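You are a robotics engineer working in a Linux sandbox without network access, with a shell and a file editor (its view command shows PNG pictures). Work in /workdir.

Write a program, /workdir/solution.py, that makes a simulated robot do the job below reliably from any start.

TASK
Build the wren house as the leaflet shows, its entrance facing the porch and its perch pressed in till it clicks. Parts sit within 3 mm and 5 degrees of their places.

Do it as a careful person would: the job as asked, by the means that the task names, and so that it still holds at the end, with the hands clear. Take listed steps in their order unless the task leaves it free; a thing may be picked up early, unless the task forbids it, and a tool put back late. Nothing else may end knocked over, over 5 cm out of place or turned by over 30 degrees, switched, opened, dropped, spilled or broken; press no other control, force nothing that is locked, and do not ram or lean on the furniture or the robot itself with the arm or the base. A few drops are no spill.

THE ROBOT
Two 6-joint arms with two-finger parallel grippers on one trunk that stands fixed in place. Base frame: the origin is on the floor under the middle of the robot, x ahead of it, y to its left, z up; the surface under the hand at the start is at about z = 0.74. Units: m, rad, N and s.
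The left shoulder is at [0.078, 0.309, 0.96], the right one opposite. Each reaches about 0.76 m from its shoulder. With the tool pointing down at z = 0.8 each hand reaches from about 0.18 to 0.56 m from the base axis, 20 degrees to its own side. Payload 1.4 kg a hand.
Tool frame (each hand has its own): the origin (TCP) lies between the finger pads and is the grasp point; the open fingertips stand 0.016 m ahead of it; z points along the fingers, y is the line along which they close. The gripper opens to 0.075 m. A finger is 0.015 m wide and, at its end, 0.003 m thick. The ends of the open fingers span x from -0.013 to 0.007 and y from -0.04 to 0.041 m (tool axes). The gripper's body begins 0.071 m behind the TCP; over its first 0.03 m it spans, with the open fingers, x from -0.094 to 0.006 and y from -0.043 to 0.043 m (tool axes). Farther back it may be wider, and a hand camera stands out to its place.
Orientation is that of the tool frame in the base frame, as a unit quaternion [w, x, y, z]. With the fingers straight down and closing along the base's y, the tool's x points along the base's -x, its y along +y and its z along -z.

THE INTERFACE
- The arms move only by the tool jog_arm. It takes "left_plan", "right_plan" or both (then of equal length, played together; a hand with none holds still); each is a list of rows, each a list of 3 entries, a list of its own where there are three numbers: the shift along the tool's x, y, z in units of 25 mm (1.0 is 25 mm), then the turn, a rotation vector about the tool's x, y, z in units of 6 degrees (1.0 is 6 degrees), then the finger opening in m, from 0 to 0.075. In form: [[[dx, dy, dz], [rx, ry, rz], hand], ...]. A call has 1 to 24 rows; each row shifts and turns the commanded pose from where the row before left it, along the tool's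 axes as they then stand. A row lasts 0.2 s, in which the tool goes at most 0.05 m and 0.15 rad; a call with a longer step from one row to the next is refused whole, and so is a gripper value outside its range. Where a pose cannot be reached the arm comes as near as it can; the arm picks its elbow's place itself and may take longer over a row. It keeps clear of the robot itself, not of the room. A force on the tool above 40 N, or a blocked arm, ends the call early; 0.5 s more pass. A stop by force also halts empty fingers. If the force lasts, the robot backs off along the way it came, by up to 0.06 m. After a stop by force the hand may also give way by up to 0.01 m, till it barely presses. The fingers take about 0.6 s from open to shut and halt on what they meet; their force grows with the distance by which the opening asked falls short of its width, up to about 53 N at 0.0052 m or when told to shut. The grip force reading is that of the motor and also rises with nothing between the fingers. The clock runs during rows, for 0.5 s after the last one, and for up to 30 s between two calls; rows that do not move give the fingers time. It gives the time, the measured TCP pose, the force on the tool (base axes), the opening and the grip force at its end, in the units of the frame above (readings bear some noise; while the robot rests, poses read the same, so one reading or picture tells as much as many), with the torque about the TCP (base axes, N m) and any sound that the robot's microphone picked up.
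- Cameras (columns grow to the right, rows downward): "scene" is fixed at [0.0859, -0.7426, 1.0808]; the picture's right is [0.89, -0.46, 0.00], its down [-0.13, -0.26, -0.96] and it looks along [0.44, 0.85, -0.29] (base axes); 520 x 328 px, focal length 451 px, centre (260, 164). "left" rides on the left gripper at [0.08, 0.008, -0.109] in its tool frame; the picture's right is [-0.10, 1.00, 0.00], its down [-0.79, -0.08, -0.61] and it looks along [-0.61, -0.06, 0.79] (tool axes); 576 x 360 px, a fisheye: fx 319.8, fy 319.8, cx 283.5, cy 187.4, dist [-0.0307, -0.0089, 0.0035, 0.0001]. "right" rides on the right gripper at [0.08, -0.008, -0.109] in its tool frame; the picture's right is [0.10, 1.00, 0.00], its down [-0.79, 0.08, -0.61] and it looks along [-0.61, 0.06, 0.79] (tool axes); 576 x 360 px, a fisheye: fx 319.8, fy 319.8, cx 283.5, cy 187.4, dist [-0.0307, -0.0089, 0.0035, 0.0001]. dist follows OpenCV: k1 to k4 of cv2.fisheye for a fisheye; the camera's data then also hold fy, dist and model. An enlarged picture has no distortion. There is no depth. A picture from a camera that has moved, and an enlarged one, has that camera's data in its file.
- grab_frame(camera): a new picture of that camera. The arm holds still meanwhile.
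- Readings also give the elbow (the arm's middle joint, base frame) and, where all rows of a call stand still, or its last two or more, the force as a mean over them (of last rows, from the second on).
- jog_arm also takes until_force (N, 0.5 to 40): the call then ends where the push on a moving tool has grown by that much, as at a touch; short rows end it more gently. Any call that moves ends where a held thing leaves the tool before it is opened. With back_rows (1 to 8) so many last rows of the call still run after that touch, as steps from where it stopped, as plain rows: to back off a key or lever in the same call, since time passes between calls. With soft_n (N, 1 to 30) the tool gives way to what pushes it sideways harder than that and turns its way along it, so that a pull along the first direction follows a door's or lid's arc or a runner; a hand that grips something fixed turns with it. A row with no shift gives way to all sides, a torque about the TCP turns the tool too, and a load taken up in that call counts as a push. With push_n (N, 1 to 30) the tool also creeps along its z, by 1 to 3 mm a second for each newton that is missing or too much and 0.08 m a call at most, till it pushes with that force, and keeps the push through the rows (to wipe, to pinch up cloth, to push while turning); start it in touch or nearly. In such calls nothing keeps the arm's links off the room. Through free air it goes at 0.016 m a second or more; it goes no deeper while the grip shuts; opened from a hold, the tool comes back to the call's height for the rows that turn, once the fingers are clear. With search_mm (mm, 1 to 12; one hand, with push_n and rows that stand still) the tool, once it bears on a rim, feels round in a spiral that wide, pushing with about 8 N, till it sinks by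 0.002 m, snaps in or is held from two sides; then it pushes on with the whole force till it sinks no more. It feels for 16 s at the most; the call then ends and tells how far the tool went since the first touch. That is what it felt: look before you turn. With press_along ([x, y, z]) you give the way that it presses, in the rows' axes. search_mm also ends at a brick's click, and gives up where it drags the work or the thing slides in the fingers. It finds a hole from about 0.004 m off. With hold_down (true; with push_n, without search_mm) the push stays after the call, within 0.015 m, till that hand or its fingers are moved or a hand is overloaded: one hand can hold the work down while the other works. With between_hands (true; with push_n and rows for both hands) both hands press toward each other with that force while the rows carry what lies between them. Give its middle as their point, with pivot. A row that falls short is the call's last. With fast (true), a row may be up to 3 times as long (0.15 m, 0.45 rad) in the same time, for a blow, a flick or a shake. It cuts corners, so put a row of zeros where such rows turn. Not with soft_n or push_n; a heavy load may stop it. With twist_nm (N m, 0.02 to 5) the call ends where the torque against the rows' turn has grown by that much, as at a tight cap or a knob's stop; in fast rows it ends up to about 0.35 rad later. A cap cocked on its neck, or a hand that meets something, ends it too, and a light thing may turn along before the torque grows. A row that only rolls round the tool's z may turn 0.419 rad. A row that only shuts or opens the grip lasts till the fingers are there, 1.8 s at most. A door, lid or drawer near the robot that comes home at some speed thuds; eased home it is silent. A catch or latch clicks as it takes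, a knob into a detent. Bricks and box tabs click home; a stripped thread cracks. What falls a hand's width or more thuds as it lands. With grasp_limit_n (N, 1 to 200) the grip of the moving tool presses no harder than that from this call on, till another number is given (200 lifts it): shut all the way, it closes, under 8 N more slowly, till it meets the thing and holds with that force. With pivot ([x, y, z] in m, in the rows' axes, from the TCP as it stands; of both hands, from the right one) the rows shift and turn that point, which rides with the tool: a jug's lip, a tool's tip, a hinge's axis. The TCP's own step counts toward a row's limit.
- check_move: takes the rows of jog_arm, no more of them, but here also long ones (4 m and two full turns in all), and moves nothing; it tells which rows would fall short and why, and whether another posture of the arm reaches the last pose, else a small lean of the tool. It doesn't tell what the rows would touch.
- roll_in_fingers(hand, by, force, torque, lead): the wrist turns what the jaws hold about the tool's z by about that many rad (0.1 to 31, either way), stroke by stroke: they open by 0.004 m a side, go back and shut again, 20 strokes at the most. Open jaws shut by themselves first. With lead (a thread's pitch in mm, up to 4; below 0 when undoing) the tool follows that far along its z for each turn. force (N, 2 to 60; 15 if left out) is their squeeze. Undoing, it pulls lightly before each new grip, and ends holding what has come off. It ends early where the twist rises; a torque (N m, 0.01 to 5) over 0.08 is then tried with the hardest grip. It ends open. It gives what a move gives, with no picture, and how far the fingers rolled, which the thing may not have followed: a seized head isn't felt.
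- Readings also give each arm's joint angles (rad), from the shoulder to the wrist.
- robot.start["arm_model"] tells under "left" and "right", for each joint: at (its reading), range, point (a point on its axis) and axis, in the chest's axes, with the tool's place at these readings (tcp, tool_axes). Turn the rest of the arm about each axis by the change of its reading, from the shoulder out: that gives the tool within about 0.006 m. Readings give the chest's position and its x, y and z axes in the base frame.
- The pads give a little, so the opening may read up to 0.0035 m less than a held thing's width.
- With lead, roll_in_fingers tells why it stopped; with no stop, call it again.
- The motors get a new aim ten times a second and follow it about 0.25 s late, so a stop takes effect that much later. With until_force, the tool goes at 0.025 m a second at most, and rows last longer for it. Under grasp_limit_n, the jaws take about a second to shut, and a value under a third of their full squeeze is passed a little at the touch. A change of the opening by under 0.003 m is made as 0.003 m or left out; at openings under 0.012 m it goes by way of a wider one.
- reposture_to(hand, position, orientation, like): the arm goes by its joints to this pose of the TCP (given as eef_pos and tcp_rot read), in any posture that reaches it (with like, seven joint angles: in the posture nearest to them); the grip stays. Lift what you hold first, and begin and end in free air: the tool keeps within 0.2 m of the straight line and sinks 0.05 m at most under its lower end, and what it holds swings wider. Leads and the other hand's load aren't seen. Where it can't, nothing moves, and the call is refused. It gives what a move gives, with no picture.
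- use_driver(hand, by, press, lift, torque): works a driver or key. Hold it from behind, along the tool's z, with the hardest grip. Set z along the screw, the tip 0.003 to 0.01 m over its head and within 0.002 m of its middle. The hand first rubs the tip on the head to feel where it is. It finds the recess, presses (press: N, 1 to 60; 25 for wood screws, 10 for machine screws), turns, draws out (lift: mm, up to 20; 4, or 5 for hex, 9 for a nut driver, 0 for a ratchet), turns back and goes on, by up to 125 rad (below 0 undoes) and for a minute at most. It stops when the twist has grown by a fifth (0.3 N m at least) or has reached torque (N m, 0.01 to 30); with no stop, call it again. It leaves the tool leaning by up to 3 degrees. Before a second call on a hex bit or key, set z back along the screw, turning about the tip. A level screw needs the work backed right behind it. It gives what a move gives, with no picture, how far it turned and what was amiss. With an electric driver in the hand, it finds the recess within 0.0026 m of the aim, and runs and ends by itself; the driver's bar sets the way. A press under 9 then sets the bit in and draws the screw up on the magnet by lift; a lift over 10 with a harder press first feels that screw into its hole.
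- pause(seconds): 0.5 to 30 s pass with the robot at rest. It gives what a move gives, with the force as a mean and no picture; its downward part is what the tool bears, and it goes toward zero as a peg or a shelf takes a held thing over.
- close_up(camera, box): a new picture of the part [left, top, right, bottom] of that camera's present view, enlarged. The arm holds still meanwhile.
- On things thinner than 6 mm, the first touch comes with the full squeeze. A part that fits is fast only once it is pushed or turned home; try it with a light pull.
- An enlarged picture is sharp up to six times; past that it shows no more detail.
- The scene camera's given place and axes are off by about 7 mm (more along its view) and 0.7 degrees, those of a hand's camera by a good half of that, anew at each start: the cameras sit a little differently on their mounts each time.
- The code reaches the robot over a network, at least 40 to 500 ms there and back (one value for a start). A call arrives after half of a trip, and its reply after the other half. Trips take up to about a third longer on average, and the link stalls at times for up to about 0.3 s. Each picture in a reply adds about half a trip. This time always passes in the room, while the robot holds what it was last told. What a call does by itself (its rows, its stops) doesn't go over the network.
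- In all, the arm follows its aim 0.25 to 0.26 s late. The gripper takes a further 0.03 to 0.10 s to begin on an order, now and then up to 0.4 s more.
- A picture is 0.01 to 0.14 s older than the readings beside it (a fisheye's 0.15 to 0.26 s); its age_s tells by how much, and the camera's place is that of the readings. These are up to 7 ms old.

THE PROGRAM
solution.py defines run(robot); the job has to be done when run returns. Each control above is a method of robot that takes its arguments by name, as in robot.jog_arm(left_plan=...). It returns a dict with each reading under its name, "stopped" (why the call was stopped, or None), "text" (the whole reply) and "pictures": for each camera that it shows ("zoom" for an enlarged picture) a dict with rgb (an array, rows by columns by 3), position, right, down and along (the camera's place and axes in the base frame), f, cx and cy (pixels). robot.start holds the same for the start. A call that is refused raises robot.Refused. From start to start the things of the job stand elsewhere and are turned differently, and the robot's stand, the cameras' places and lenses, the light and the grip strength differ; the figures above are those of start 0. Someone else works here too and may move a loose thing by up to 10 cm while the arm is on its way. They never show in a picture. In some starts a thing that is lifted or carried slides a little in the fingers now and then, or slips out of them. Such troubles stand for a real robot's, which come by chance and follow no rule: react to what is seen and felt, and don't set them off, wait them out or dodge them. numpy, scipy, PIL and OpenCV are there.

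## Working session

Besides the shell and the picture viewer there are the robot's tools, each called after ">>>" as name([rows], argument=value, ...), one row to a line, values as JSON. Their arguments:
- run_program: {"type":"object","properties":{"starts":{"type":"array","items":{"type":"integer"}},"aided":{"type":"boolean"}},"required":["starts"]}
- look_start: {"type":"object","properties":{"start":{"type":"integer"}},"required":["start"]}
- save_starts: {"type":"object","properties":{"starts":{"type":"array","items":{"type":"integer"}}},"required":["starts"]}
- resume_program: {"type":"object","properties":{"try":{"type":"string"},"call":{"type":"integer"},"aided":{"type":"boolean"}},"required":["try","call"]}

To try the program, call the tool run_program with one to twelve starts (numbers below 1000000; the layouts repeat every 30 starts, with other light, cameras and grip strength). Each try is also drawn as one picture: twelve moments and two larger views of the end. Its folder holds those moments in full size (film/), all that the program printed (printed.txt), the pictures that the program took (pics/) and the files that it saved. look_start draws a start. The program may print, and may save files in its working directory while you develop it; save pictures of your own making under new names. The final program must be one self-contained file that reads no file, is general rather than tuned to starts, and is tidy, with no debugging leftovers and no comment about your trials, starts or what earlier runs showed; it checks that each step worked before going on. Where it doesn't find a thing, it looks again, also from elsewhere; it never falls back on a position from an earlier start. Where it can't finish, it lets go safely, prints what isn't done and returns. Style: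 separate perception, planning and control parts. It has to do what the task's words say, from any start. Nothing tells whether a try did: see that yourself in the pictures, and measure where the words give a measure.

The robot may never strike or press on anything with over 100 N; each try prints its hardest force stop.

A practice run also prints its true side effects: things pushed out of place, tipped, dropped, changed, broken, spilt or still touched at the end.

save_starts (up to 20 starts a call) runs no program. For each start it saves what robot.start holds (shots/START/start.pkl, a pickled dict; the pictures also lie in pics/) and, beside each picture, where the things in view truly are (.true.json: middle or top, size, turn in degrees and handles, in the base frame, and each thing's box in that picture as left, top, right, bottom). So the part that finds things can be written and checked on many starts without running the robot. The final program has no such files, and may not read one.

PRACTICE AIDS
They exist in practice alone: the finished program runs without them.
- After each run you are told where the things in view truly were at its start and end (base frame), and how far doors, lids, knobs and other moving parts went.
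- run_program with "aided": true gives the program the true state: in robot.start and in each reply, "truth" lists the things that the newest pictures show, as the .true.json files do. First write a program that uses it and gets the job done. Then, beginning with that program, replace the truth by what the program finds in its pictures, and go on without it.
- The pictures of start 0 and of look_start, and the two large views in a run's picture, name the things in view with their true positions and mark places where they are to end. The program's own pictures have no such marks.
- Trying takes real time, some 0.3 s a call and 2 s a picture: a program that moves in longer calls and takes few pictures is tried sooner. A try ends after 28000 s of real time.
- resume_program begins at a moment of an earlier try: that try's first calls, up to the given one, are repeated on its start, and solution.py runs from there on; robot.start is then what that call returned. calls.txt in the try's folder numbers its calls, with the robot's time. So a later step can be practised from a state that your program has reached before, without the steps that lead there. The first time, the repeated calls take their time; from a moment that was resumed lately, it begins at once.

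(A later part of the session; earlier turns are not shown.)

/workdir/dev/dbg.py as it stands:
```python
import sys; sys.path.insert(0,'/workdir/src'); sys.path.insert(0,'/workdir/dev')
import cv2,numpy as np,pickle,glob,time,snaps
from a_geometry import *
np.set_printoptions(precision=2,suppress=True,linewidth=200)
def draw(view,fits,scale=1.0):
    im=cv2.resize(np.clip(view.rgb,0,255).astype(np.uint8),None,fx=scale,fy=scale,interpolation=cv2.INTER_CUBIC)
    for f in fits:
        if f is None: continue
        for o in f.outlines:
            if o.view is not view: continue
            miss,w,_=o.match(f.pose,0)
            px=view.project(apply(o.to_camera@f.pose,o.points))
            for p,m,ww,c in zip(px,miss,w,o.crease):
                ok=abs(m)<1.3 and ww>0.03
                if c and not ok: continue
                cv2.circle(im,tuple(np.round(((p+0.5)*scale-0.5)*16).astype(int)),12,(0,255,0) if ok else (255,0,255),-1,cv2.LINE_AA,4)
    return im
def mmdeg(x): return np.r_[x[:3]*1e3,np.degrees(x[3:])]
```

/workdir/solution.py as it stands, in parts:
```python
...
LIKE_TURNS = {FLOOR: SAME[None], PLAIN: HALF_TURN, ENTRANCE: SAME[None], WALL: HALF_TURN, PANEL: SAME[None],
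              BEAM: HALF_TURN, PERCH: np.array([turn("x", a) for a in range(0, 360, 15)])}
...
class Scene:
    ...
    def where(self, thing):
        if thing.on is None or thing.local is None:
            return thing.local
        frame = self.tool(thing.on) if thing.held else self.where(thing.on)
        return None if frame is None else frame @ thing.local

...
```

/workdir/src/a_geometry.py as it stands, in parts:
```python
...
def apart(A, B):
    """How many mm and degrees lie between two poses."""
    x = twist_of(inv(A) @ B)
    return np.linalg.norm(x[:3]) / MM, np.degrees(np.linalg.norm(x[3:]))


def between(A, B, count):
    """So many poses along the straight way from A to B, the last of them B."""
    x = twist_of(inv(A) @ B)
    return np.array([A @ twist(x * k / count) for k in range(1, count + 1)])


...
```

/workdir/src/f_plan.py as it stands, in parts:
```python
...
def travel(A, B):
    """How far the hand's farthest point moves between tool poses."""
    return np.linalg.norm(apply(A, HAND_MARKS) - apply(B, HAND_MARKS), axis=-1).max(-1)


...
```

```bash
cd /workdir/src; cat g_control.py h_job.py; cat build.py
```

```text
from f_plan import *

# ======================================================================================================================
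# Control: the arms, the fingers and the cameras
# ======================================================================================================================

OPEN, SHUT = 0.075, 0.0
FINGER_BOX = [118, 60, 458, 330]


def read_pose(reply, hand):
    w, x, y, z = reply[hand + "_tcp_rot"]
    return pose(Rotation.from_quat([x, y, z, w]).as_matrix(), reply[hand + "_eef_pos"])


class Control:
    """Talks to the robot and passes its readings on to the scene. The poses that it is given are true ones."""

    def __init__(self, robot):
        self.robot, start = robot, robot.start
        self.mounts = {hand: inv(read_pose(start, hand)) @ camera_of(start["pictures"][hand]) for hand in HANDS}
        self.scene = Scene({hand: Kinematics(start, hand) for hand in HANDS}, self.mounts)
        self.lenses = {hand: View(start["pictures"][hand], (0, 0), hand, None, OPEN) for hand in HANDS}
        self.first_pictures = {hand: [start["pictures"][hand]] for hand in HANDS}
        self.casts, self.clicked = {}, False
        self.openings = {hand: float(np.clip(start[hand + "_finger_gap"], SHUT, OPEN)) for hand in HANDS}
        self._note(start)

    def _note(self, reply):
        self.reply = reply
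        self.clicked |= "click" in reply["text"].lower()
        for hand in HANDS:
            self.scene.arm_moved(hand, self.scene.arms[hand].inverse(read_pose(reply, hand))[0])
            self.scene.gap[hand] = max(reply[hand + "_finger_gap"], 0.0)

    def _play(self, paths, **options):
        """Plays a path of joint readings, one for each row, with each hand named; tells whether it ran through."""
        plans = {}
        for hand, path in paths.items():
            tools = self.scene.arms[hand].forward(np.vstack([self.scene.q[hand], path]))
            steps = np.array([twist_of(step) for step in inv(tools[:-1]) @ tools[1:]])
            steps[np.abs(steps) < 1e-7] = 0
            plans[hand + "_plan"] = [[(x[:3] / 0.025).tolist(), (x[3:] / np.radians(6)).tolist(), self.openings[hand]] for x in steps]
        for first in range(0, len(steps), 24):
            try:
                self._note(self.robot.jog_arm(**{key: rows[first:first + 24] for key, rows in plans.items()}, **options))
            except self.robot.Refused as refusal:
                raise Setback(f"a move was refused: {refusal}")
            self._check_loads()
            if self.reply["stopped"]:
                return False
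        return True

    def _check_loads(self):
        for hand in HANDS:
            load = self.scene.load(hand)
            if load is not None and self.openings[hand] == SHUT and self.scene.gap[hand] < 0.003:
                self.scene.lose(load)
                raise Setback(f"the {load.shape.name} slipped out of the fingers")

    def follow(self, hand, way):
        """Goes along a route, easing into and out of each of its legs."""
        arm, path = self.scene.arms[hand], []
        longest = np.array([0.03 if self.scene.load(hand) else 0.04, 0.13])
        for a, b in zip(way, way[1:]):
            tools = arm.forward(np.linspace(a, b, 13))
            steps = np.array([twist_of(step) for step in inv(tools[:-1]) @ tools[1:]]).reshape(-1, 2, 3)
            rows = 12 * (np.linalg.norm(steps, axis=2) / longest).max()
            count = np.arange(1, int(np.ceil(rows)) + 3)
            shares = np.minimum(np.minimum(count, count[::-1]), 3)
            path += list(a + np.cumsum(shares)[:, None] / shares.sum() * (b - a))
        if not self._play({hand: path + path[-1:]}):
            raise Setback(f"the {hand} arm was stopped on its way: {self.reply['stopped']}")

    def line(self, hand, tools, step):
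        """Joint readings on straight lines through these poses of a tool, at most step apart."""
        now = self.scene.tool(hand)
        poses = []
        for T in tools:
            poses += list(between(now, T, int(travel(now, T) / step) + 1))
            now = T
        if self.scene.margin(hand, np.array(poses)).min() < 0.3:
            raise Setback("a straight move is out of reach")
        return self.scene.angles(hand, np.array(poses))

    def move(self, hand, *tools, step=0.012, **options):
        """Goes straight to one pose after another; tells whether nothing stopped it."""
        return self._play({hand: self.line(hand, tools, step)}, **options)

    def settle(self, hand, tool, miss, tolerance):
        """Goes straight to a pose and corrects till miss() is within the tolerance, as far as friction allows."""
        for _ in range(5):
            if not self.move(hand, tool):
                raise Setback(f"the {hand} hand met something: {self.reply['stopped']}")
            if miss() < tolerance:
                break

    def nudge(self, shifts):
        """Shifts the command of each hand named by a vector in the base frame; tells whether nothing stopped it."""
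        targets = {hand: self.scene.angles(hand, pose(None, vector) @ self.scene.tool(hand)) for hand, vector in shifts.items()}
        return self._play({hand: [q] * 3 for hand, q in targets.items()})

    def fingers(self, hand, opening):
        opening = float(min(opening, OPEN))
        if opening != self.openings[hand]:
            self.openings[hand] = opening
            self._play({hand: [self.scene.q[hand]]})

    def force(self, hand):
        return np.array(self.reply.get(hand + "_mean force", self.reply[hand + "_force"]))

    def box_round(self, hand, points):
        """The part of a hand's picture that shows these points, or None if that is most of it."""
        lens = self.lenses[hand]
        pixels = lens.project(apply(inv(self.scene.tool(hand) @ self.scene.mounts[hand]), points))
        half = np.maximum((pixels.max(0) - pixels.min(0)).max() / 2 + 30, 90)
        if 2 * half > lens.size[1] - 20:
            return None
        middle = np.clip((pixels.max(0) + pixels.min(0)) / 2, half, lens.size - half)
        return [int(v) for v in np.r_[middle - half, middle + half]]

    def look(self, hand, box=None):
        """A view from a hand's camera, whole or of that box."""
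        reply = self.robot.grab_frame(camera=hand) if box is None else self.robot.close_up(camera=hand, box=box)
        picture = reply["pictures"][hand if box is None else "zoom"]
        if len(self.first_pictures[hand]) < 4:
            self.first_pictures[hand].append(picture)
            self.casts[hand] = colour_cast(self.first_pictures[hand])
        q = self.scene.arms[hand].inverse(camera_of(picture) @ inv(self.mounts[hand]))[0]
        return View(picture, self.casts[hand], hand, q, self.scene.gap[hand])
from g_control import *

# ======================================================================================================================
# The job
# ======================================================================================================================


def overview(x, y, z, heading):
    return shift(x, y, z) @ turn("z", heading) @ DOWN


OVERVIEWS = {"right": [overview(330, -40, 955, 42), overview(415, -220, 960, 10), overview(235, -240, 980, 0)],
             "left": [overview(345, 130, 980, -28), overview(395, 340, 980, 0), overview(250, 340, 995, 0)]}
FINGERTIPS = np.array([(0, -15, 16), (0, 15, 16)]) * MM


class Builder:
    """Builds the house step by step, and looks after each step whether it worked."""

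    def __init__(self, robot):
        self.control = Control(robot)
        self.scene = self.control.scene
        self.planner = Planner(self.scene)
        self.site, self.place, self.attempts = None, None, 0

    # ---- moving and looking

    def go(self, hand, tool):
        self.control.follow(hand, self.planner.route(hand, tool))

    def park(self, hand):
        if travel(self.scene.tool(hand), PARKING[hand]) > 0.08:
            self.go(hand, PARKING[hand])

    def withdraw(self, hand, ways=None):
        scene = self.scene
        self.control.move(hand, self.planner.way_out(hand, scene.tool(hand), scene.gap[hand], ways, scene.load(hand))[0])

    def views(self, hand, *things):
        """A whole picture of a hand's camera, or an enlarged one where that holds all of the things."""
        points = np.vstack([apply(self.scene.where(thing), thing.shape.skin) for thing in things])
        return [self.control.look(hand, self.control.box_round(hand, points))]

    def see(self, hand, thing, views=None, twins=False):
        """Measures a thing that should be in view."""
        root = self.scene.root(thing)
        if self.scene.sight(views or self.views(hand, root, thing), thing, twins=twins) is None:
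            self.scene.lose(root)
            raise Setback(f"the {root.shape.name} is not where it was")

    def survey(self):
        views = []
        self.park("left")
        for hand, tools in OVERVIEWS.items():
            self.control.fingers(hand, OPEN)
            measured = False
            for tool in tools:
                self.go(hand, tool)
                views.append(self.control.look(hand))
                measured = measured or self.scene.find_fingers(self.control.look(hand, FINGER_BOX))
        self.scene.take_stock(views)

    def find(self, thing):
        """Searches for a thing: round its last place, if it had one, and then all over the bench."""
        scene, stations = self.scene, []
        hands = sorted(HANDS, key=lambda hand: scene.load(hand) is not None)
        if thing.local is not None:
            point = np.r_[scene.where(thing)[:2, 3], BENCH * MM]
            near = min(hands, key=lambda hand: np.linalg.norm(scene.tool(hand)[:3, 3] - point))
            stations += [(near, None)] + [(near, tool) for tool in self.planner.viewpoints(near, point, 0.33)[:3]]
        stations += [(hand, tool) for hand in hands for tool in OVERVIEWS[hand]]
        for hand, tool in stations:
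            try:
                if tool is not None:
                    self.park(OTHER[hand])
                    self.go(hand, tool)
                    if scene.load(hand) is None:
                        self.control.fingers(hand, OPEN)
            except Setback:
                continue
            views = [self.control.look(hand)]
            for other in (scene.house, scene.rack, scene.tray):
                scene.sight(views, other)
            if scene.search(views, thing, RESTS[thing.shape]):
                return
        raise Setback(f"the {thing.shape.name} is not to be found")

    # ---- taking and letting go

    def take(self, thing, grip):
        """Shuts the fingers on a thing."""
        scene, control, hand = self.scene, self.control, grip.hand

        def miss():
            return np.abs(apply(scene.tool(hand), FINGERTIPS) - apply(scene.where(thing) @ grip.tool, FINGERTIPS)).max()

        self.park(OTHER[hand])
        planned = scene.where(thing) @ grip.tool
        hover = self.planner.way_out(hand, planned, grip.opening)[0]
        if scene.gap[hand] > grip.opening:
            control.fingers(hand, grip.opening)
        self.go(hand, hover)
        control.fingers(hand, grip.opening)
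        self.see(hand, thing, twins=True)
        tool = scene.where(thing) @ grip.tool
        if travel(planned, tool) > 0.025 or np.linalg.norm((tool - planned)[:3, 3]) > 0.012:
            raise Setback(f"the {thing.shape.name} lies otherwise than it seemed")
        hover = tool @ inv(planned) @ hover
        control.move(hand, hover, pose(tool[:3, :3], tool[:3, 3] + 0.005 * unit((hover - tool)[:3, 3])), step=0.01)
        self.see(hand, thing)
        control.settle(hand, scene.where(thing) @ grip.tool, miss, 0.001)
        control.fingers(hand, SHUT)
        if not -0.0035 < scene.gap[hand] - grip.width < 0.002:
            control.fingers(hand, grip.opening)
            control.move(hand, hover)
            raise Setback(f"the fingers missed the {thing.shape.name}")
        scene.grasp(thing, hand)

    def release(self, thing, opening=None):
        scene, hand = self.scene, thing.on
        T = scene.where(thing)
        scene.put(thing, None, T, doubt(2, 2))
        self.control.fingers(hand, opening or let_go(scene.gap[hand]))

    def see_load(self, hand, views):
        load = self.scene.load(hand)
        self.scene.loosen(load, carry_over(load.local) @ doubt((1, 0.2, 1), (0.3, 1.5, 0.3)) @ carry_over(load.local).T)
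        if self.scene.sight(views, load) is None:
            raise Setback(f"the {load.shape.name} is not seen in the hand")

    # ---- the steps

    def lay_floor(self):
        """Slides the floor to where the hands can build on it."""
        scene, house = self.scene, self.scene.house
        for site in self.planner.sites()[:12]:
            if site is None:
                self.site = scene.where(house)
                return
            try:
                grip, path = self.planner.slide(site)
            except Setback:
                continue
            self.take(house, grip)
            self.control.move(grip.hand, *(shift(z=0.5) @ path @ inv(house.local))[::-3][::-1], step=0.02)
            self.release(house, grip.opening)
            self.withdraw(grip.hand, [(0, 0, 1)])
            self.see(grip.hand, house)
            if max(apart(scene.where(house), site)) < 8:
                self.site = scene.where(house)
            return
        raise Setback("the floor can be brought nowhere to build on")

    def fetch(self, shape):
        part, self.place, grip = self.planner.errand(shape)
        self.take(part, grip)
        self.withdraw(grip.hand, [(0, 0, 1)])

    def lay_down(self, part):
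        """Lays a part where it can be taken with a better grip."""
        scene, hand = self.scene, part.on
        self.see_load(hand, self.views(hand, part))
        T = self.planner.stopover(part, self.planner.place_costs(part, self.place), hand, inv(part.local), scene.gap[hand])
        if T is None:
            raise Setback(f"the {part.shape.name} can be laid down nowhere")
        self.go(hand, LIFT @ T @ inv(part.local))
        views = [self.control.look(hand)]
        for thing in (scene.tray, scene.house):
            scene.sight(views, thing)
        self.control.move(hand, shift(z=6) @ T @ inv(part.local))
        self.control.move(hand, shift(z=-1.5) @ T @ inv(part.local), step=0.002)
        self.release(part)
        self.withdraw(hand)

    def deliver(self, part):
        """Puts a held part into its place."""
        scene, control, hand, shape = self.scene, self.control, part.on, part.shape
        seat = self.planner.seat(part, self.place)
        if seat is None:
            return self.lay_down(part)
        way, guided, leads = np.array(WAYS[shape][0]), WAYS[shape][1], np.array(WAYS[shape][2]) * MM

        def tool(out, aside=SAME):
            return scene.where(scene.house) @ aside @ seat @ drawn_out(shape, out) @ inv(part.local)

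        def offsets():
            return apply(inv(scene.where(scene.house) @ seat) @ scene.where(part), leads) - leads

        def miss():
            return np.linalg.norm(np.cross(offsets(), way), axis=1).max()

        def see_both():
            views = [control.look(hand)]
            self.see(hand, scene.house, views)
            self.see_load(hand, views if shape is not PERCH else self.views(hand, part))

        aside = ASIDE.get(shape, SAME)
        if shape is PERCH:
            self.back_house(hand, tool(0))
        self.go(hand, tool(guided + HOVER, aside))
        see_both()
        if travel(scene.tool(hand), tool(guided + HOVER, aside)) > 0.03:
            return
        control.move(hand, tool(guided + 10, aside), tool(guided + 5, twist(twist_of(aside) / 4)))
        see_both()
        control.settle(hand, tool(guided + 2), miss, 0.0008)
        control.move(hand, tool(-2), step=0.003, until_force=10)
        if shape is PERCH:
            self.press_perch(hand, offsets)
        left = -(offsets() @ way).min()
        if left > 0.0025:
            control.move(hand, tool(guided + 6))
            raise Setback(f"the {shape.name} did not go in, by {left / MM:.0f} mm")
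        self.release(part)
        self.withdraw(hand)
        self.check(hand, part, seat)

    def back_house(self, hand, tool):
        scene, backer = self.scene, OTHER[hand]
        self.control.fingers(backer, SHUT)
        backing = self.planner.backing(hand, tool)
        self.go(backer, scene.where(scene.house) @ shift(y=25) @ backing)
        scene.sight([self.control.look(backer)], scene.house)
        self.control.move(backer, scene.where(scene.house) @ shift(y=4) @ backing)
        self.control.move(backer, scene.where(scene.house) @ shift(y=-1) @ backing, step=0.002)

    def press_perch(self, hand, offsets):
        scene, control = self.scene, self.control
        along, pressed = scene.where(scene.house)[:3, 1], 0
        while not control.clicked and pressed < 10:
            pressed += 1
            if not control.nudge({hand: 0.002 * along, OTHER[hand]: -0.002 * along}):
                break
        control.nudge({hand: -0.0015 * pressed * along, OTHER[hand]: 0.0015 * pressed * along})

    def check(self, hand, part, seat):
        scene = self.scene
        scene.put(part, None, scene.where(scene.house) @ seat, doubt(3, 3))
        views = [self.control.look(hand)]
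        self.see(hand, scene.house, views)
        self.see(hand, part, views)
        mm, degrees = min(apart(scene.where(scene.house) @ seat @ like, scene.where(part)) for like in LIKE_TURNS[part.shape])
        if mm > 2.5 or degrees > 4 and part.shape is not PERCH:
            raise Setback(f"the {part.shape.name} sits {mm:.1f} mm and {degrees:.1f} degrees off its place")
        scene.attach(part, seat)

    def left_to_do(self):
        left = list(LEAFLET_ORDER)
        for part in self.scene.parts:
            if part.on is self.scene.house:
                left.remove(part.shape)
        return left

    def step(self):
        scene, shape = self.scene, self.left_to_do()[0]
        needed = [scene.house, scene.rack] + [part for part in scene.parts if part.shape is shape]
        missing = [thing for thing in needed if thing.missing]
        held = [part for part in scene.parts if part.held]
        if missing:
            self.find(missing[0])
        elif held:
            self.deliver(held[0])
        elif self.site is None:
            self.lay_floor()
        else:
            self.fetch(shape)

    def build(self):
        self.survey()
        setbacks = 0
        while self.left_to_do() and setbacks < 6:
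            try:
                self.step()
            except Setback as setback:
                print(setback)
                setbacks += 1
        for hand in HANDS:
            self.withdraw(hand)
            self.park(hand)


def run(robot):
    Builder(robot).build()
"""Joins the modules into one file: python build.py OUT [dev]"""
import glob, re, sys
parts=[re.sub(r'^from [a-z]_\w+ import \*\n','',open(f).read(),flags=re.M).strip('\n') for f in sorted(glob.glob('/workdir/src/[a-z]_*.py'))]
text='\n\n\n'.join(parts)+'\n'
if 'dev' in sys.argv[2:]: text+='\n\nimport sys; sys.path.insert(0,"/workdir/dev"); import hooks; run = hooks.wrap(globals())\n'
open(sys.argv[1],'w').write(text); print(text.count('\n'),'lines')
```

```bash
cd /workdir/dev; cat hooks.py mock.py; cat snaps.py | head -40
```

```text
"""Development hooks: log calls, draw fits."""
import sys,time,pickle,traceback,cv2,numpy as np,os
def wrap(G):
    run0=G['run']; np.set_printoptions(precision=1,suppress=True,linewidth=220)
    def run(robot):
        out=sys.stdout; log=open('log.txt','w',buffering=1); sys.stdout=log; os.makedirs('v',exist_ok=True)
        S={'n':0,'b':None,'calls':0}; MM=1e-3
        def md(x): return np.r_[x[:3]*1e3,np.degrees(x[3:])]
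        def nm(a):
            if isinstance(a,G['Thing']): return a.shape.name
            if isinstance(a,G['Shape']): return a.name
            if isinstance(a,str): return a
            if isinstance(a,G['Grip']): return 'grip%s'%md(G['twist_of'](a.tool))
            return ''
        def trace(cls,name):
            f=getattr(cls,name,None)
            if f is None: return
            def g(self,*a,**k):
                S['b']=self; print('%6.1f #%d %s %s'%(self.control.reply['time'],S['calls'],name.upper(),' '.join(nm(x) for x in a)))
                if name in('fetch','deliver','lay_floor','find') and G.get('STOP_AT') and G['STOP_AT'](name,a): raise KeyboardInterrupt
                return f(self,*a,**k)
            setattr(cls,name,g)
        for n,f in list(vars(G['Builder']).items()):
            if callable(f) and n not in('__init__','go','views','see','see_load','left_to_do','step','park'): trace(G['Builder'],n)
        note=G['Control']._note
        def _note(self,r):
            q0=dict(self.scene.q); note(self,r); S['calls']+=1
            extra=[l for l in r['text'].split('\n') if not l.startswith(('left_','right_','time','chest','left joints','right joints'))]
            for h in G['HANDS']:
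                if h in S.get('hands',()):
                    T=self.scene.tool(h); e=md(G['twist_of'](G['inv'](self.scene.tool(h,S['goal'][h]))@T))
                    print('       %s p%s lag%s F%s gap %.1f %s'%(h[0],T[:3,3]*1e3,e,self.force(h),self.scene.gap[h]*1e3,S.get('opt') or ''),r['stopped'] or '',' / '.join(extra))
        G['Control']._note=_note
        play=G['Control']._play
        def _play(self,paths,**k):
            S['hands']=list(paths); S['goal']={h:np.array(p[-1]) for h,p in paths.items()}; S['opt']=k
            return play(self,paths,**k)
        G['Control']._play=_play
        look=G['Control'].look
        def _look(self,hand,box=None):
            v=look(self,hand,box); S['n']+=1; S['calls']+=1; v.n=S['n']; v.im=np.clip(v.rgb,0,255).astype(np.uint8).copy(); cv2.imwrite('v/%03d.jpg'%v.n,v.im[...,::-1]); return v
        G['Control'].look=_look
        def draw(f):
            for o in f.outlines:
                v=o.view; miss,w,_=o.match(f.pose,0); px=v.project(G['apply'](o.to_camera@f.pose,o.points))
                for p,m,ww,c in zip(px,miss,w,o.crease):
                    ok=abs(m)<1.3 and ww>0.03
                    if ok or not c: cv2.circle(v.im,tuple(np.round(np.clip(p,-9e3,9e3)*16).astype(int).tolist()),12,(0,255,0) if ok else (255,0,255),-1,cv2.LINE_AA,4)
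                cv2.imwrite('v/%03d.jpg'%v.n,v.im[...,::-1])
        fit0=G['Scene']._fit
        def _fit(self,*a,**k):
            f=fit0(self,*a,**k); S.setdefault('fits',[]).append(f); return f
        G['Scene']._fit=_fit
        def seen(name):
            f0=getattr(G['Scene'],name)
            def g(self,views,thing,*a,**k):
                root=self.root(thing); S['fits']=[]; h=views[0].hand; miss=root.missing
                if name=='sight' and miss: return None
                before=None if root.local is None else G['inv'](self.tool(h,views[0].q))@self.where(root)
                if os.path.exists('/workdir/dev/KEEP'):
                    pickle.dump(dict(name=name,views=[{k:getattr(v,k) for k in('n','hand','q')} for v in views],state=dump(self),thing=self.things.index(thing)),open('v/%03d_%s_%d.pkl'%(views[0].n,name,self.things.index(thing)),'wb'))
                f=f0(self,views,thing,*a,**k); best=f or max(S['fits'],key=lambda f:f.merit,default=None)
                d='' if f is None or before is None else md(G['twist_of'](G['inv'](before)@G['inv'](self.tool(h,views[0].q))@self.where(root)))
                if best is not None and (f or name=='sight'): draw(best)
                if best is not None and (best.count or f): print('         v%03d %s %s %s %.2f/%d'%(views[0].n,name,root.shape.name,'ok' if f else 'FAIL',best.share,best.count),d)
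                return f
            setattr(G['Scene'],name,g)
        def dump(sc):
            return dict(errors=sc.errors,cov=sc.covariance,q=sc.q,gap=sc.gap,mounts=sc.mounts,things=[(t.on if not isinstance(t.on,G['Thing']) else sc.things.index(t.on),t.local,t.missing) for t in sc.things])
        for n in('sight','search','search_wide'): seen(n)
        ff=G['Scene'].find_fingers
        def find_fingers(self,v):
            m=self.mounts[v.hand]; r=ff(self,v); print('         v%03d fingers'%v.n,r,md(G['twist_of'](G['inv'](m)@self.mounts[v.hand]))); return r
        G['Scene'].find_fingers=find_fingers
        def say(*a,**k):
            print('!!',*a,**k); print(*a,file=out,**k)
        G['print']=say
        pickle.dump(robot.start,open('start.pkl','wb'))
        t0=time.process_time()
        try: run0(robot)
        except KeyboardInterrupt: pass
        except Exception: traceback.print_exc(file=log); print(traceback.format_exc()[-300:],file=out)
        if S['b']:
            sc=S['b'].scene; pickle.dump(dump(sc),open('end.pkl','wb'))
            print('errors',{h:np.degrees(sc.errors[h][:12]) for h in sc.errors},'cpu',time.process_time()-t0)
        sys.stdout=out
    return run
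"""Kinematic stand-in for the robot, to shake out slips in the program's logic (no vision, no contact)."""
from dbg import *
import h_job; from h_job import *
import study,t_plan
class Mock:
    class Refused(Exception): pass
    def __init__(s,lay):
        s.start=pickle.load(open(f'/workdir/shots/{lay}/start.pkl','rb')); s.T={h:read_pose(s.start,h) for h in HANDS}; s.gap={h:0.075 for h in HANDS}; s.t=0; s.calls=0; s.pics=0
        s.X={h:inv(s.T[h])@camera_of(s.start['pictures'][h]) for h in HANDS}; s.width=0.01; s.nudges=0
    def jog_arm(s,left_plan=None,right_plan=None,**k):
        for h,p in zip(HANDS,(left_plan,right_plan)):
            for d,w,g in p or []:
                assert len(p)<=24 and np.linalg.norm(d)<=2 and np.linalg.norm(w)*np.radians(6)<=0.15 and 0<=g<=0.075,(d,w,g)
                s.T[h]=s.T[h]@twist(np.r_[np.array(d)*0.025,np.array(w)*np.radians(6)]); s.gap[h]=g if g else (s.width if s.who==h else 0)
        s.t+=0.2*len(left_plan or right_plan)+0.8; s.calls+=1; s.nudges+=bool(left_plan and right_plan)
        r=dict(text='click' if s.nudges==3 else '',stopped=None,time=s.t)
        for h in HANDS:
            x,y,z,w=Rotation.from_matrix(s.T[h][:3,:3]).as_quat(); r.update({h+'_tcp_rot':[w,x,y,z],h+'_eef_pos':s.T[h][:3,3].tolist(),h+'_finger_gap':s.gap[h],h+'_force':[0,0,0]})
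        return r
    def grab_frame(s,camera):
        C=s.T[camera]@s.X[camera]; p=dict(s.start['pictures'][camera],right=C[:3,0],down=C[:3,1],along=C[:3,2],position=C[:3,3]); s.pics+=1
        return dict(pictures={camera:p,'zoom':p})
    def close_up(s,camera,box): return s.grab_frame(camera)
def stock(self,views):
    for a,b in zip(self.things,t_plan.scene_of(LAY).things): a.missing=False; self.covariance[a.rows,a.rows]=1e-6; a.local=b.local
Scene.take_stock=stock; Scene.find_fingers=lambda s,v:True; Scene.sight=lambda s,*a,**k:True
take=Builder.take
def take2(self,thing,grip): self.control.robot.width=grip.width; self.control.robot.who=grip.hand; return take(self,thing,grip)
Builder.take=take2
for LAY in [int(a) for a in sys.argv[1:]]:
    m=Mock(LAY); t0=time.time(); b=Builder(m); b.build(); print(LAY,'left',[s.name for s in b.left_to_do()],'sim %.0f calls %d pics %d cpu %.0f'%(m.t,m.calls,m.pics,time.time()-t0),flush=True)
import sys,pickle
from PIL import Image, ImageDraw
def mont(ims,out,cols,scale=1.0,labels=None):
    ims=[Image.fromarray(i) for i in ims]
    ims=[i.resize((int(i.width*scale),int(i.height*scale)),Image.LANCZOS) for i in ims]
    w=max(i.width for i in ims); h=max(i.height for i in ims)
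    rows=(len(ims)+cols-1)//cols
    W=Image.new('RGB',(w*cols,h*rows)); d=ImageDraw.Draw(W)
    for k,i in enumerate(ims):
        W.paste(i,((k%cols)*w,(k//cols)*h))
        if labels: d.text(((k%cols)*w+3,(k//cols)*h+3),str(labels[k]),fill=(255,255,0))
    W.save(out)
def load(run,n): 
    import glob
    return pickle.load(open(glob.glob(f'/workdir/runs/{int(run):03d}_*/snap{int(n):03d}.pkl')[0],'rb'))
if __name__=='__main__':
    ns=sys.argv[5:]
    mont([load(sys.argv[4],n)['pic']['rgb'] for n in ns],sys.argv[1],int(sys.argv[2]),float(sys.argv[3]),ns)
```

```bash
cd /workdir/src; python - <<'E'
s=open('g_control.py').read()
s=s.replace("poses += list(between(now, T, int(travel(now, T) / step) + 1))","poses += list(between(now, T, int(max(travel(now, T) / step, apart(now, T)[1] / 6)) + 1))")
open('g_control.py','w').write(s)
E
cd ../dev; timeout 550 python mock.py 1 13 28 2>&1 | tail -20
```

```text
1 left [] sim 270 calls 133 pics 54 cpu 14
13 left [] sim 273 calls 133 pics 54 cpu 12
the wall sits 0.0 mm and 180.0 degrees off its place
the wall sits 0.0 mm and 180.0 degrees off its place
the wall sits 0.0 mm and 180.0 degrees off its place
the wall sits 0.0 mm and 180.0 degrees off its place
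the wall sits 0.0 mm and 180.0 degrees off its place
the wall sits 0.0 mm and 180.0 degrees off its place
28 left ['wall', 'wall', 'entrance gable', 'roof panel', 'roof panel', 'ridge beam', 'perch'] sim 178 calls 106 pics 46 cpu 3
```

```bash
cd /workdir/src; python - <<'E'
s=open('h_job.py').read()
s=s.replace("mm, degrees = min(apart(scene.where(scene.house) @ seat @ like, scene.where(part)) for like in LIKE_TURNS[part.shape])","mm, degrees = min((apart(scene.where(scene.house) @ seat @ like, scene.where(part)) for like in LIKE_TURNS[part.shape]), key=sum)")
s=s.replace("""        along, pressed = scene.where(scene.house)[:3, 1], 0
""","""        along, pressed, control.clicked = scene.where(scene.house)[:3, 1], 0, False
""")
open('h_job.py','w').write(s)
E
cd ../dev; timeout 550 python mock.py 28 2 3 4 6 10 15 19 2>&1 | tail -20; cd ../src; python build.py ../solution.py dev
```

```text
there is no free route
there is no free route
there is no free route
there is no free route
there is no free route
there is no free route
28 left ['perch'] sim 244 calls 128 pics 52 cpu 30
2 left [] sim 240 calls 120 pics 51 cpu 10
3 left [] sim 287 calls 145 pics 58 cpu 10
4 left [] sim 297 calls 149 pics 58 cpu 6
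6 left [] sim 274 calls 142 pics 58 cpu 12
10 left [] sim 268 calls 135 pics 55 cpu 10
15 left [] sim 284 calls 144 pics 58 cpu 12
19 left [] sim 255 calls 124 pics 51 cpu 11
1979 lines
```

>>> run_program(starts=[61,73])

```text
start 61: the program ran to its end; ended at 171 s after 136 calls; force stops 0; side effects: wren front is still touched; picture: runs/015_start61/film.png
truly, at the start (base frame, m): wren house floor middle [0.454, -0.018, 0.749], turned 101.0 degrees; plain gable middle [0.495, 0.239, 0.828], turned -100.0 degrees; entrance gable middle [0.426, 0.251, 0.828], turned -100.0 degrees; wren house wall middle [0.352, 0.264, 0.803], turned -100.0 degrees; roof panel middle [0.451, -0.229, 0.759], turned -95.0 degrees; wren house wall middle [0.283, 0.277, 0.803], turned -100.0 degrees; roof panel middle [0.481, -0.355, 0.759], turned -116.0 degrees; ridge beam middle [0.295, -0.24, 0.758], turned -5.0 degrees; perch middle [0.347, -0.282, 0.755], turned 144.0 degrees; roof parts board middle [0.391, -0.283, 0.751], turned -95.0 degrees; slotted wall board middle [0.387, 0.258, 0.752], turned -100.0 degrees
truly, at the end (base frame, m): wren house floor middle [0.356, 0.017, 0.749], turned 148.0 degrees; plain gable middle [0.322, -0.039, 0.821], turned 148.0 degrees; entrance gable middle [0.24, 0.406, 0.954], turned 179.0 degrees; wren house wall middle [0.39, -0.023, 0.796], turned 58.0 degrees; roof panel middle [0.451, -0.229, 0.759], turned -95.0 degrees; wren house wall middle [0.305, 0.031, 0.796], turned 58.0 degrees; roof panel middle [0.481, -0.355, 0.759], turned -116.0 degrees; ridge beam middle [0.295, -0.24, 0.758], turned -5.0 degrees; perch middle [0.347, -0.282, 0.755], turned 144.0 degrees; roof parts board middle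 [0.391, -0.283, 0.751], turned -95.0 degrees; slotted wall board middle [0.387, 0.258, 0.752], turned -100.0 degrees
the wall did not go in, by 14 mm
the wall did not go in, by 13 mm
the entrance gable is not seen in the hand
the entrance gable is not seen in the hand
the entrance gable is not seen in the hand
the entrance gable is not seen in the hand

start 73: the program ran to its end; ended at 16 s after 14 calls; force stops 0; side effects: none; picture: runs/015_start73/film.png
truly, at the start (base frame, m): wren house floor middle [0.306, 0.092, 0.749], turned 50.0 degrees; plain gable middle [0.447, 0.375, 0.828], turned -93.0 degrees; entrance gable middle [0.377, 0.379, 0.828], turned -93.0 degrees; wren house wall middle [0.302, 0.384, 0.803], turned -93.0 degrees; roof panel middle [0.393, -0.119, 0.759], turned 57.0 degrees; wren house wall middle [0.232, 0.388, 0.803], turned -93.0 degrees; roof panel middle [0.419, -0.306, 0.759], turned 68.0 degrees; ridge beam middle [0.234, -0.128, 0.758], turned 172.0 degrees; perch middle [0.267, -0.302, 0.755], turned 58.0 degrees; roof parts board middle [0.338, -0.206, 0.751], turned -94.0 degrees; slotted wall board middle [0.337, 0.382, 0.752], turned -93.0 degrees; wren house leaflet middle [0.636, 0.046, 0.873], turned -95.0 degrees
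truly, at the end (base frame, m): wren house floor middle [0.306, 0.092, 0.749], turned 50.0 degrees; plain gable middle [0.447, 0.375, 0.828], turned -93.0 degrees; entrance gable middle [0.377, 0.379, 0.828], turned -93.0 degrees; wren house wall middle [0.302, 0.384, 0.803], turned -93.0 degrees; roof panel middle [0.393, -0.119, 0.759], turned 57.0 degrees; wren house wall middle [0.232, 0.388, 0.803], turned -93.0 degrees; roof panel middle [0.419, -0.306, 0.759], turned 68.0 degrees; ridge beam middle [0.234, -0.128, 0.758], turned 172.0 degrees; perch middle [0.267, -0.302, 0.755], turned 58.0 degrees; roof parts board middle [0.338, -0.206, 0.751], turned -94.0 degrees; slotted wall board middle [0.337, 0.382, 0.752], turned -93.0 degrees
^^^^^^^^^^^^^^^
  File "solution.py", line 84, in apply
    return np.asarray(points, float) @ np.swapaxes(T[..., :3, :3], -1, -2) + (T[:3, 3] if T.ndim == 2 else T[..., None, :3, 3])
                                                   ~^^^^^^^^^^^^^
TypeError: 'NoneType' object is not subscriptable
```

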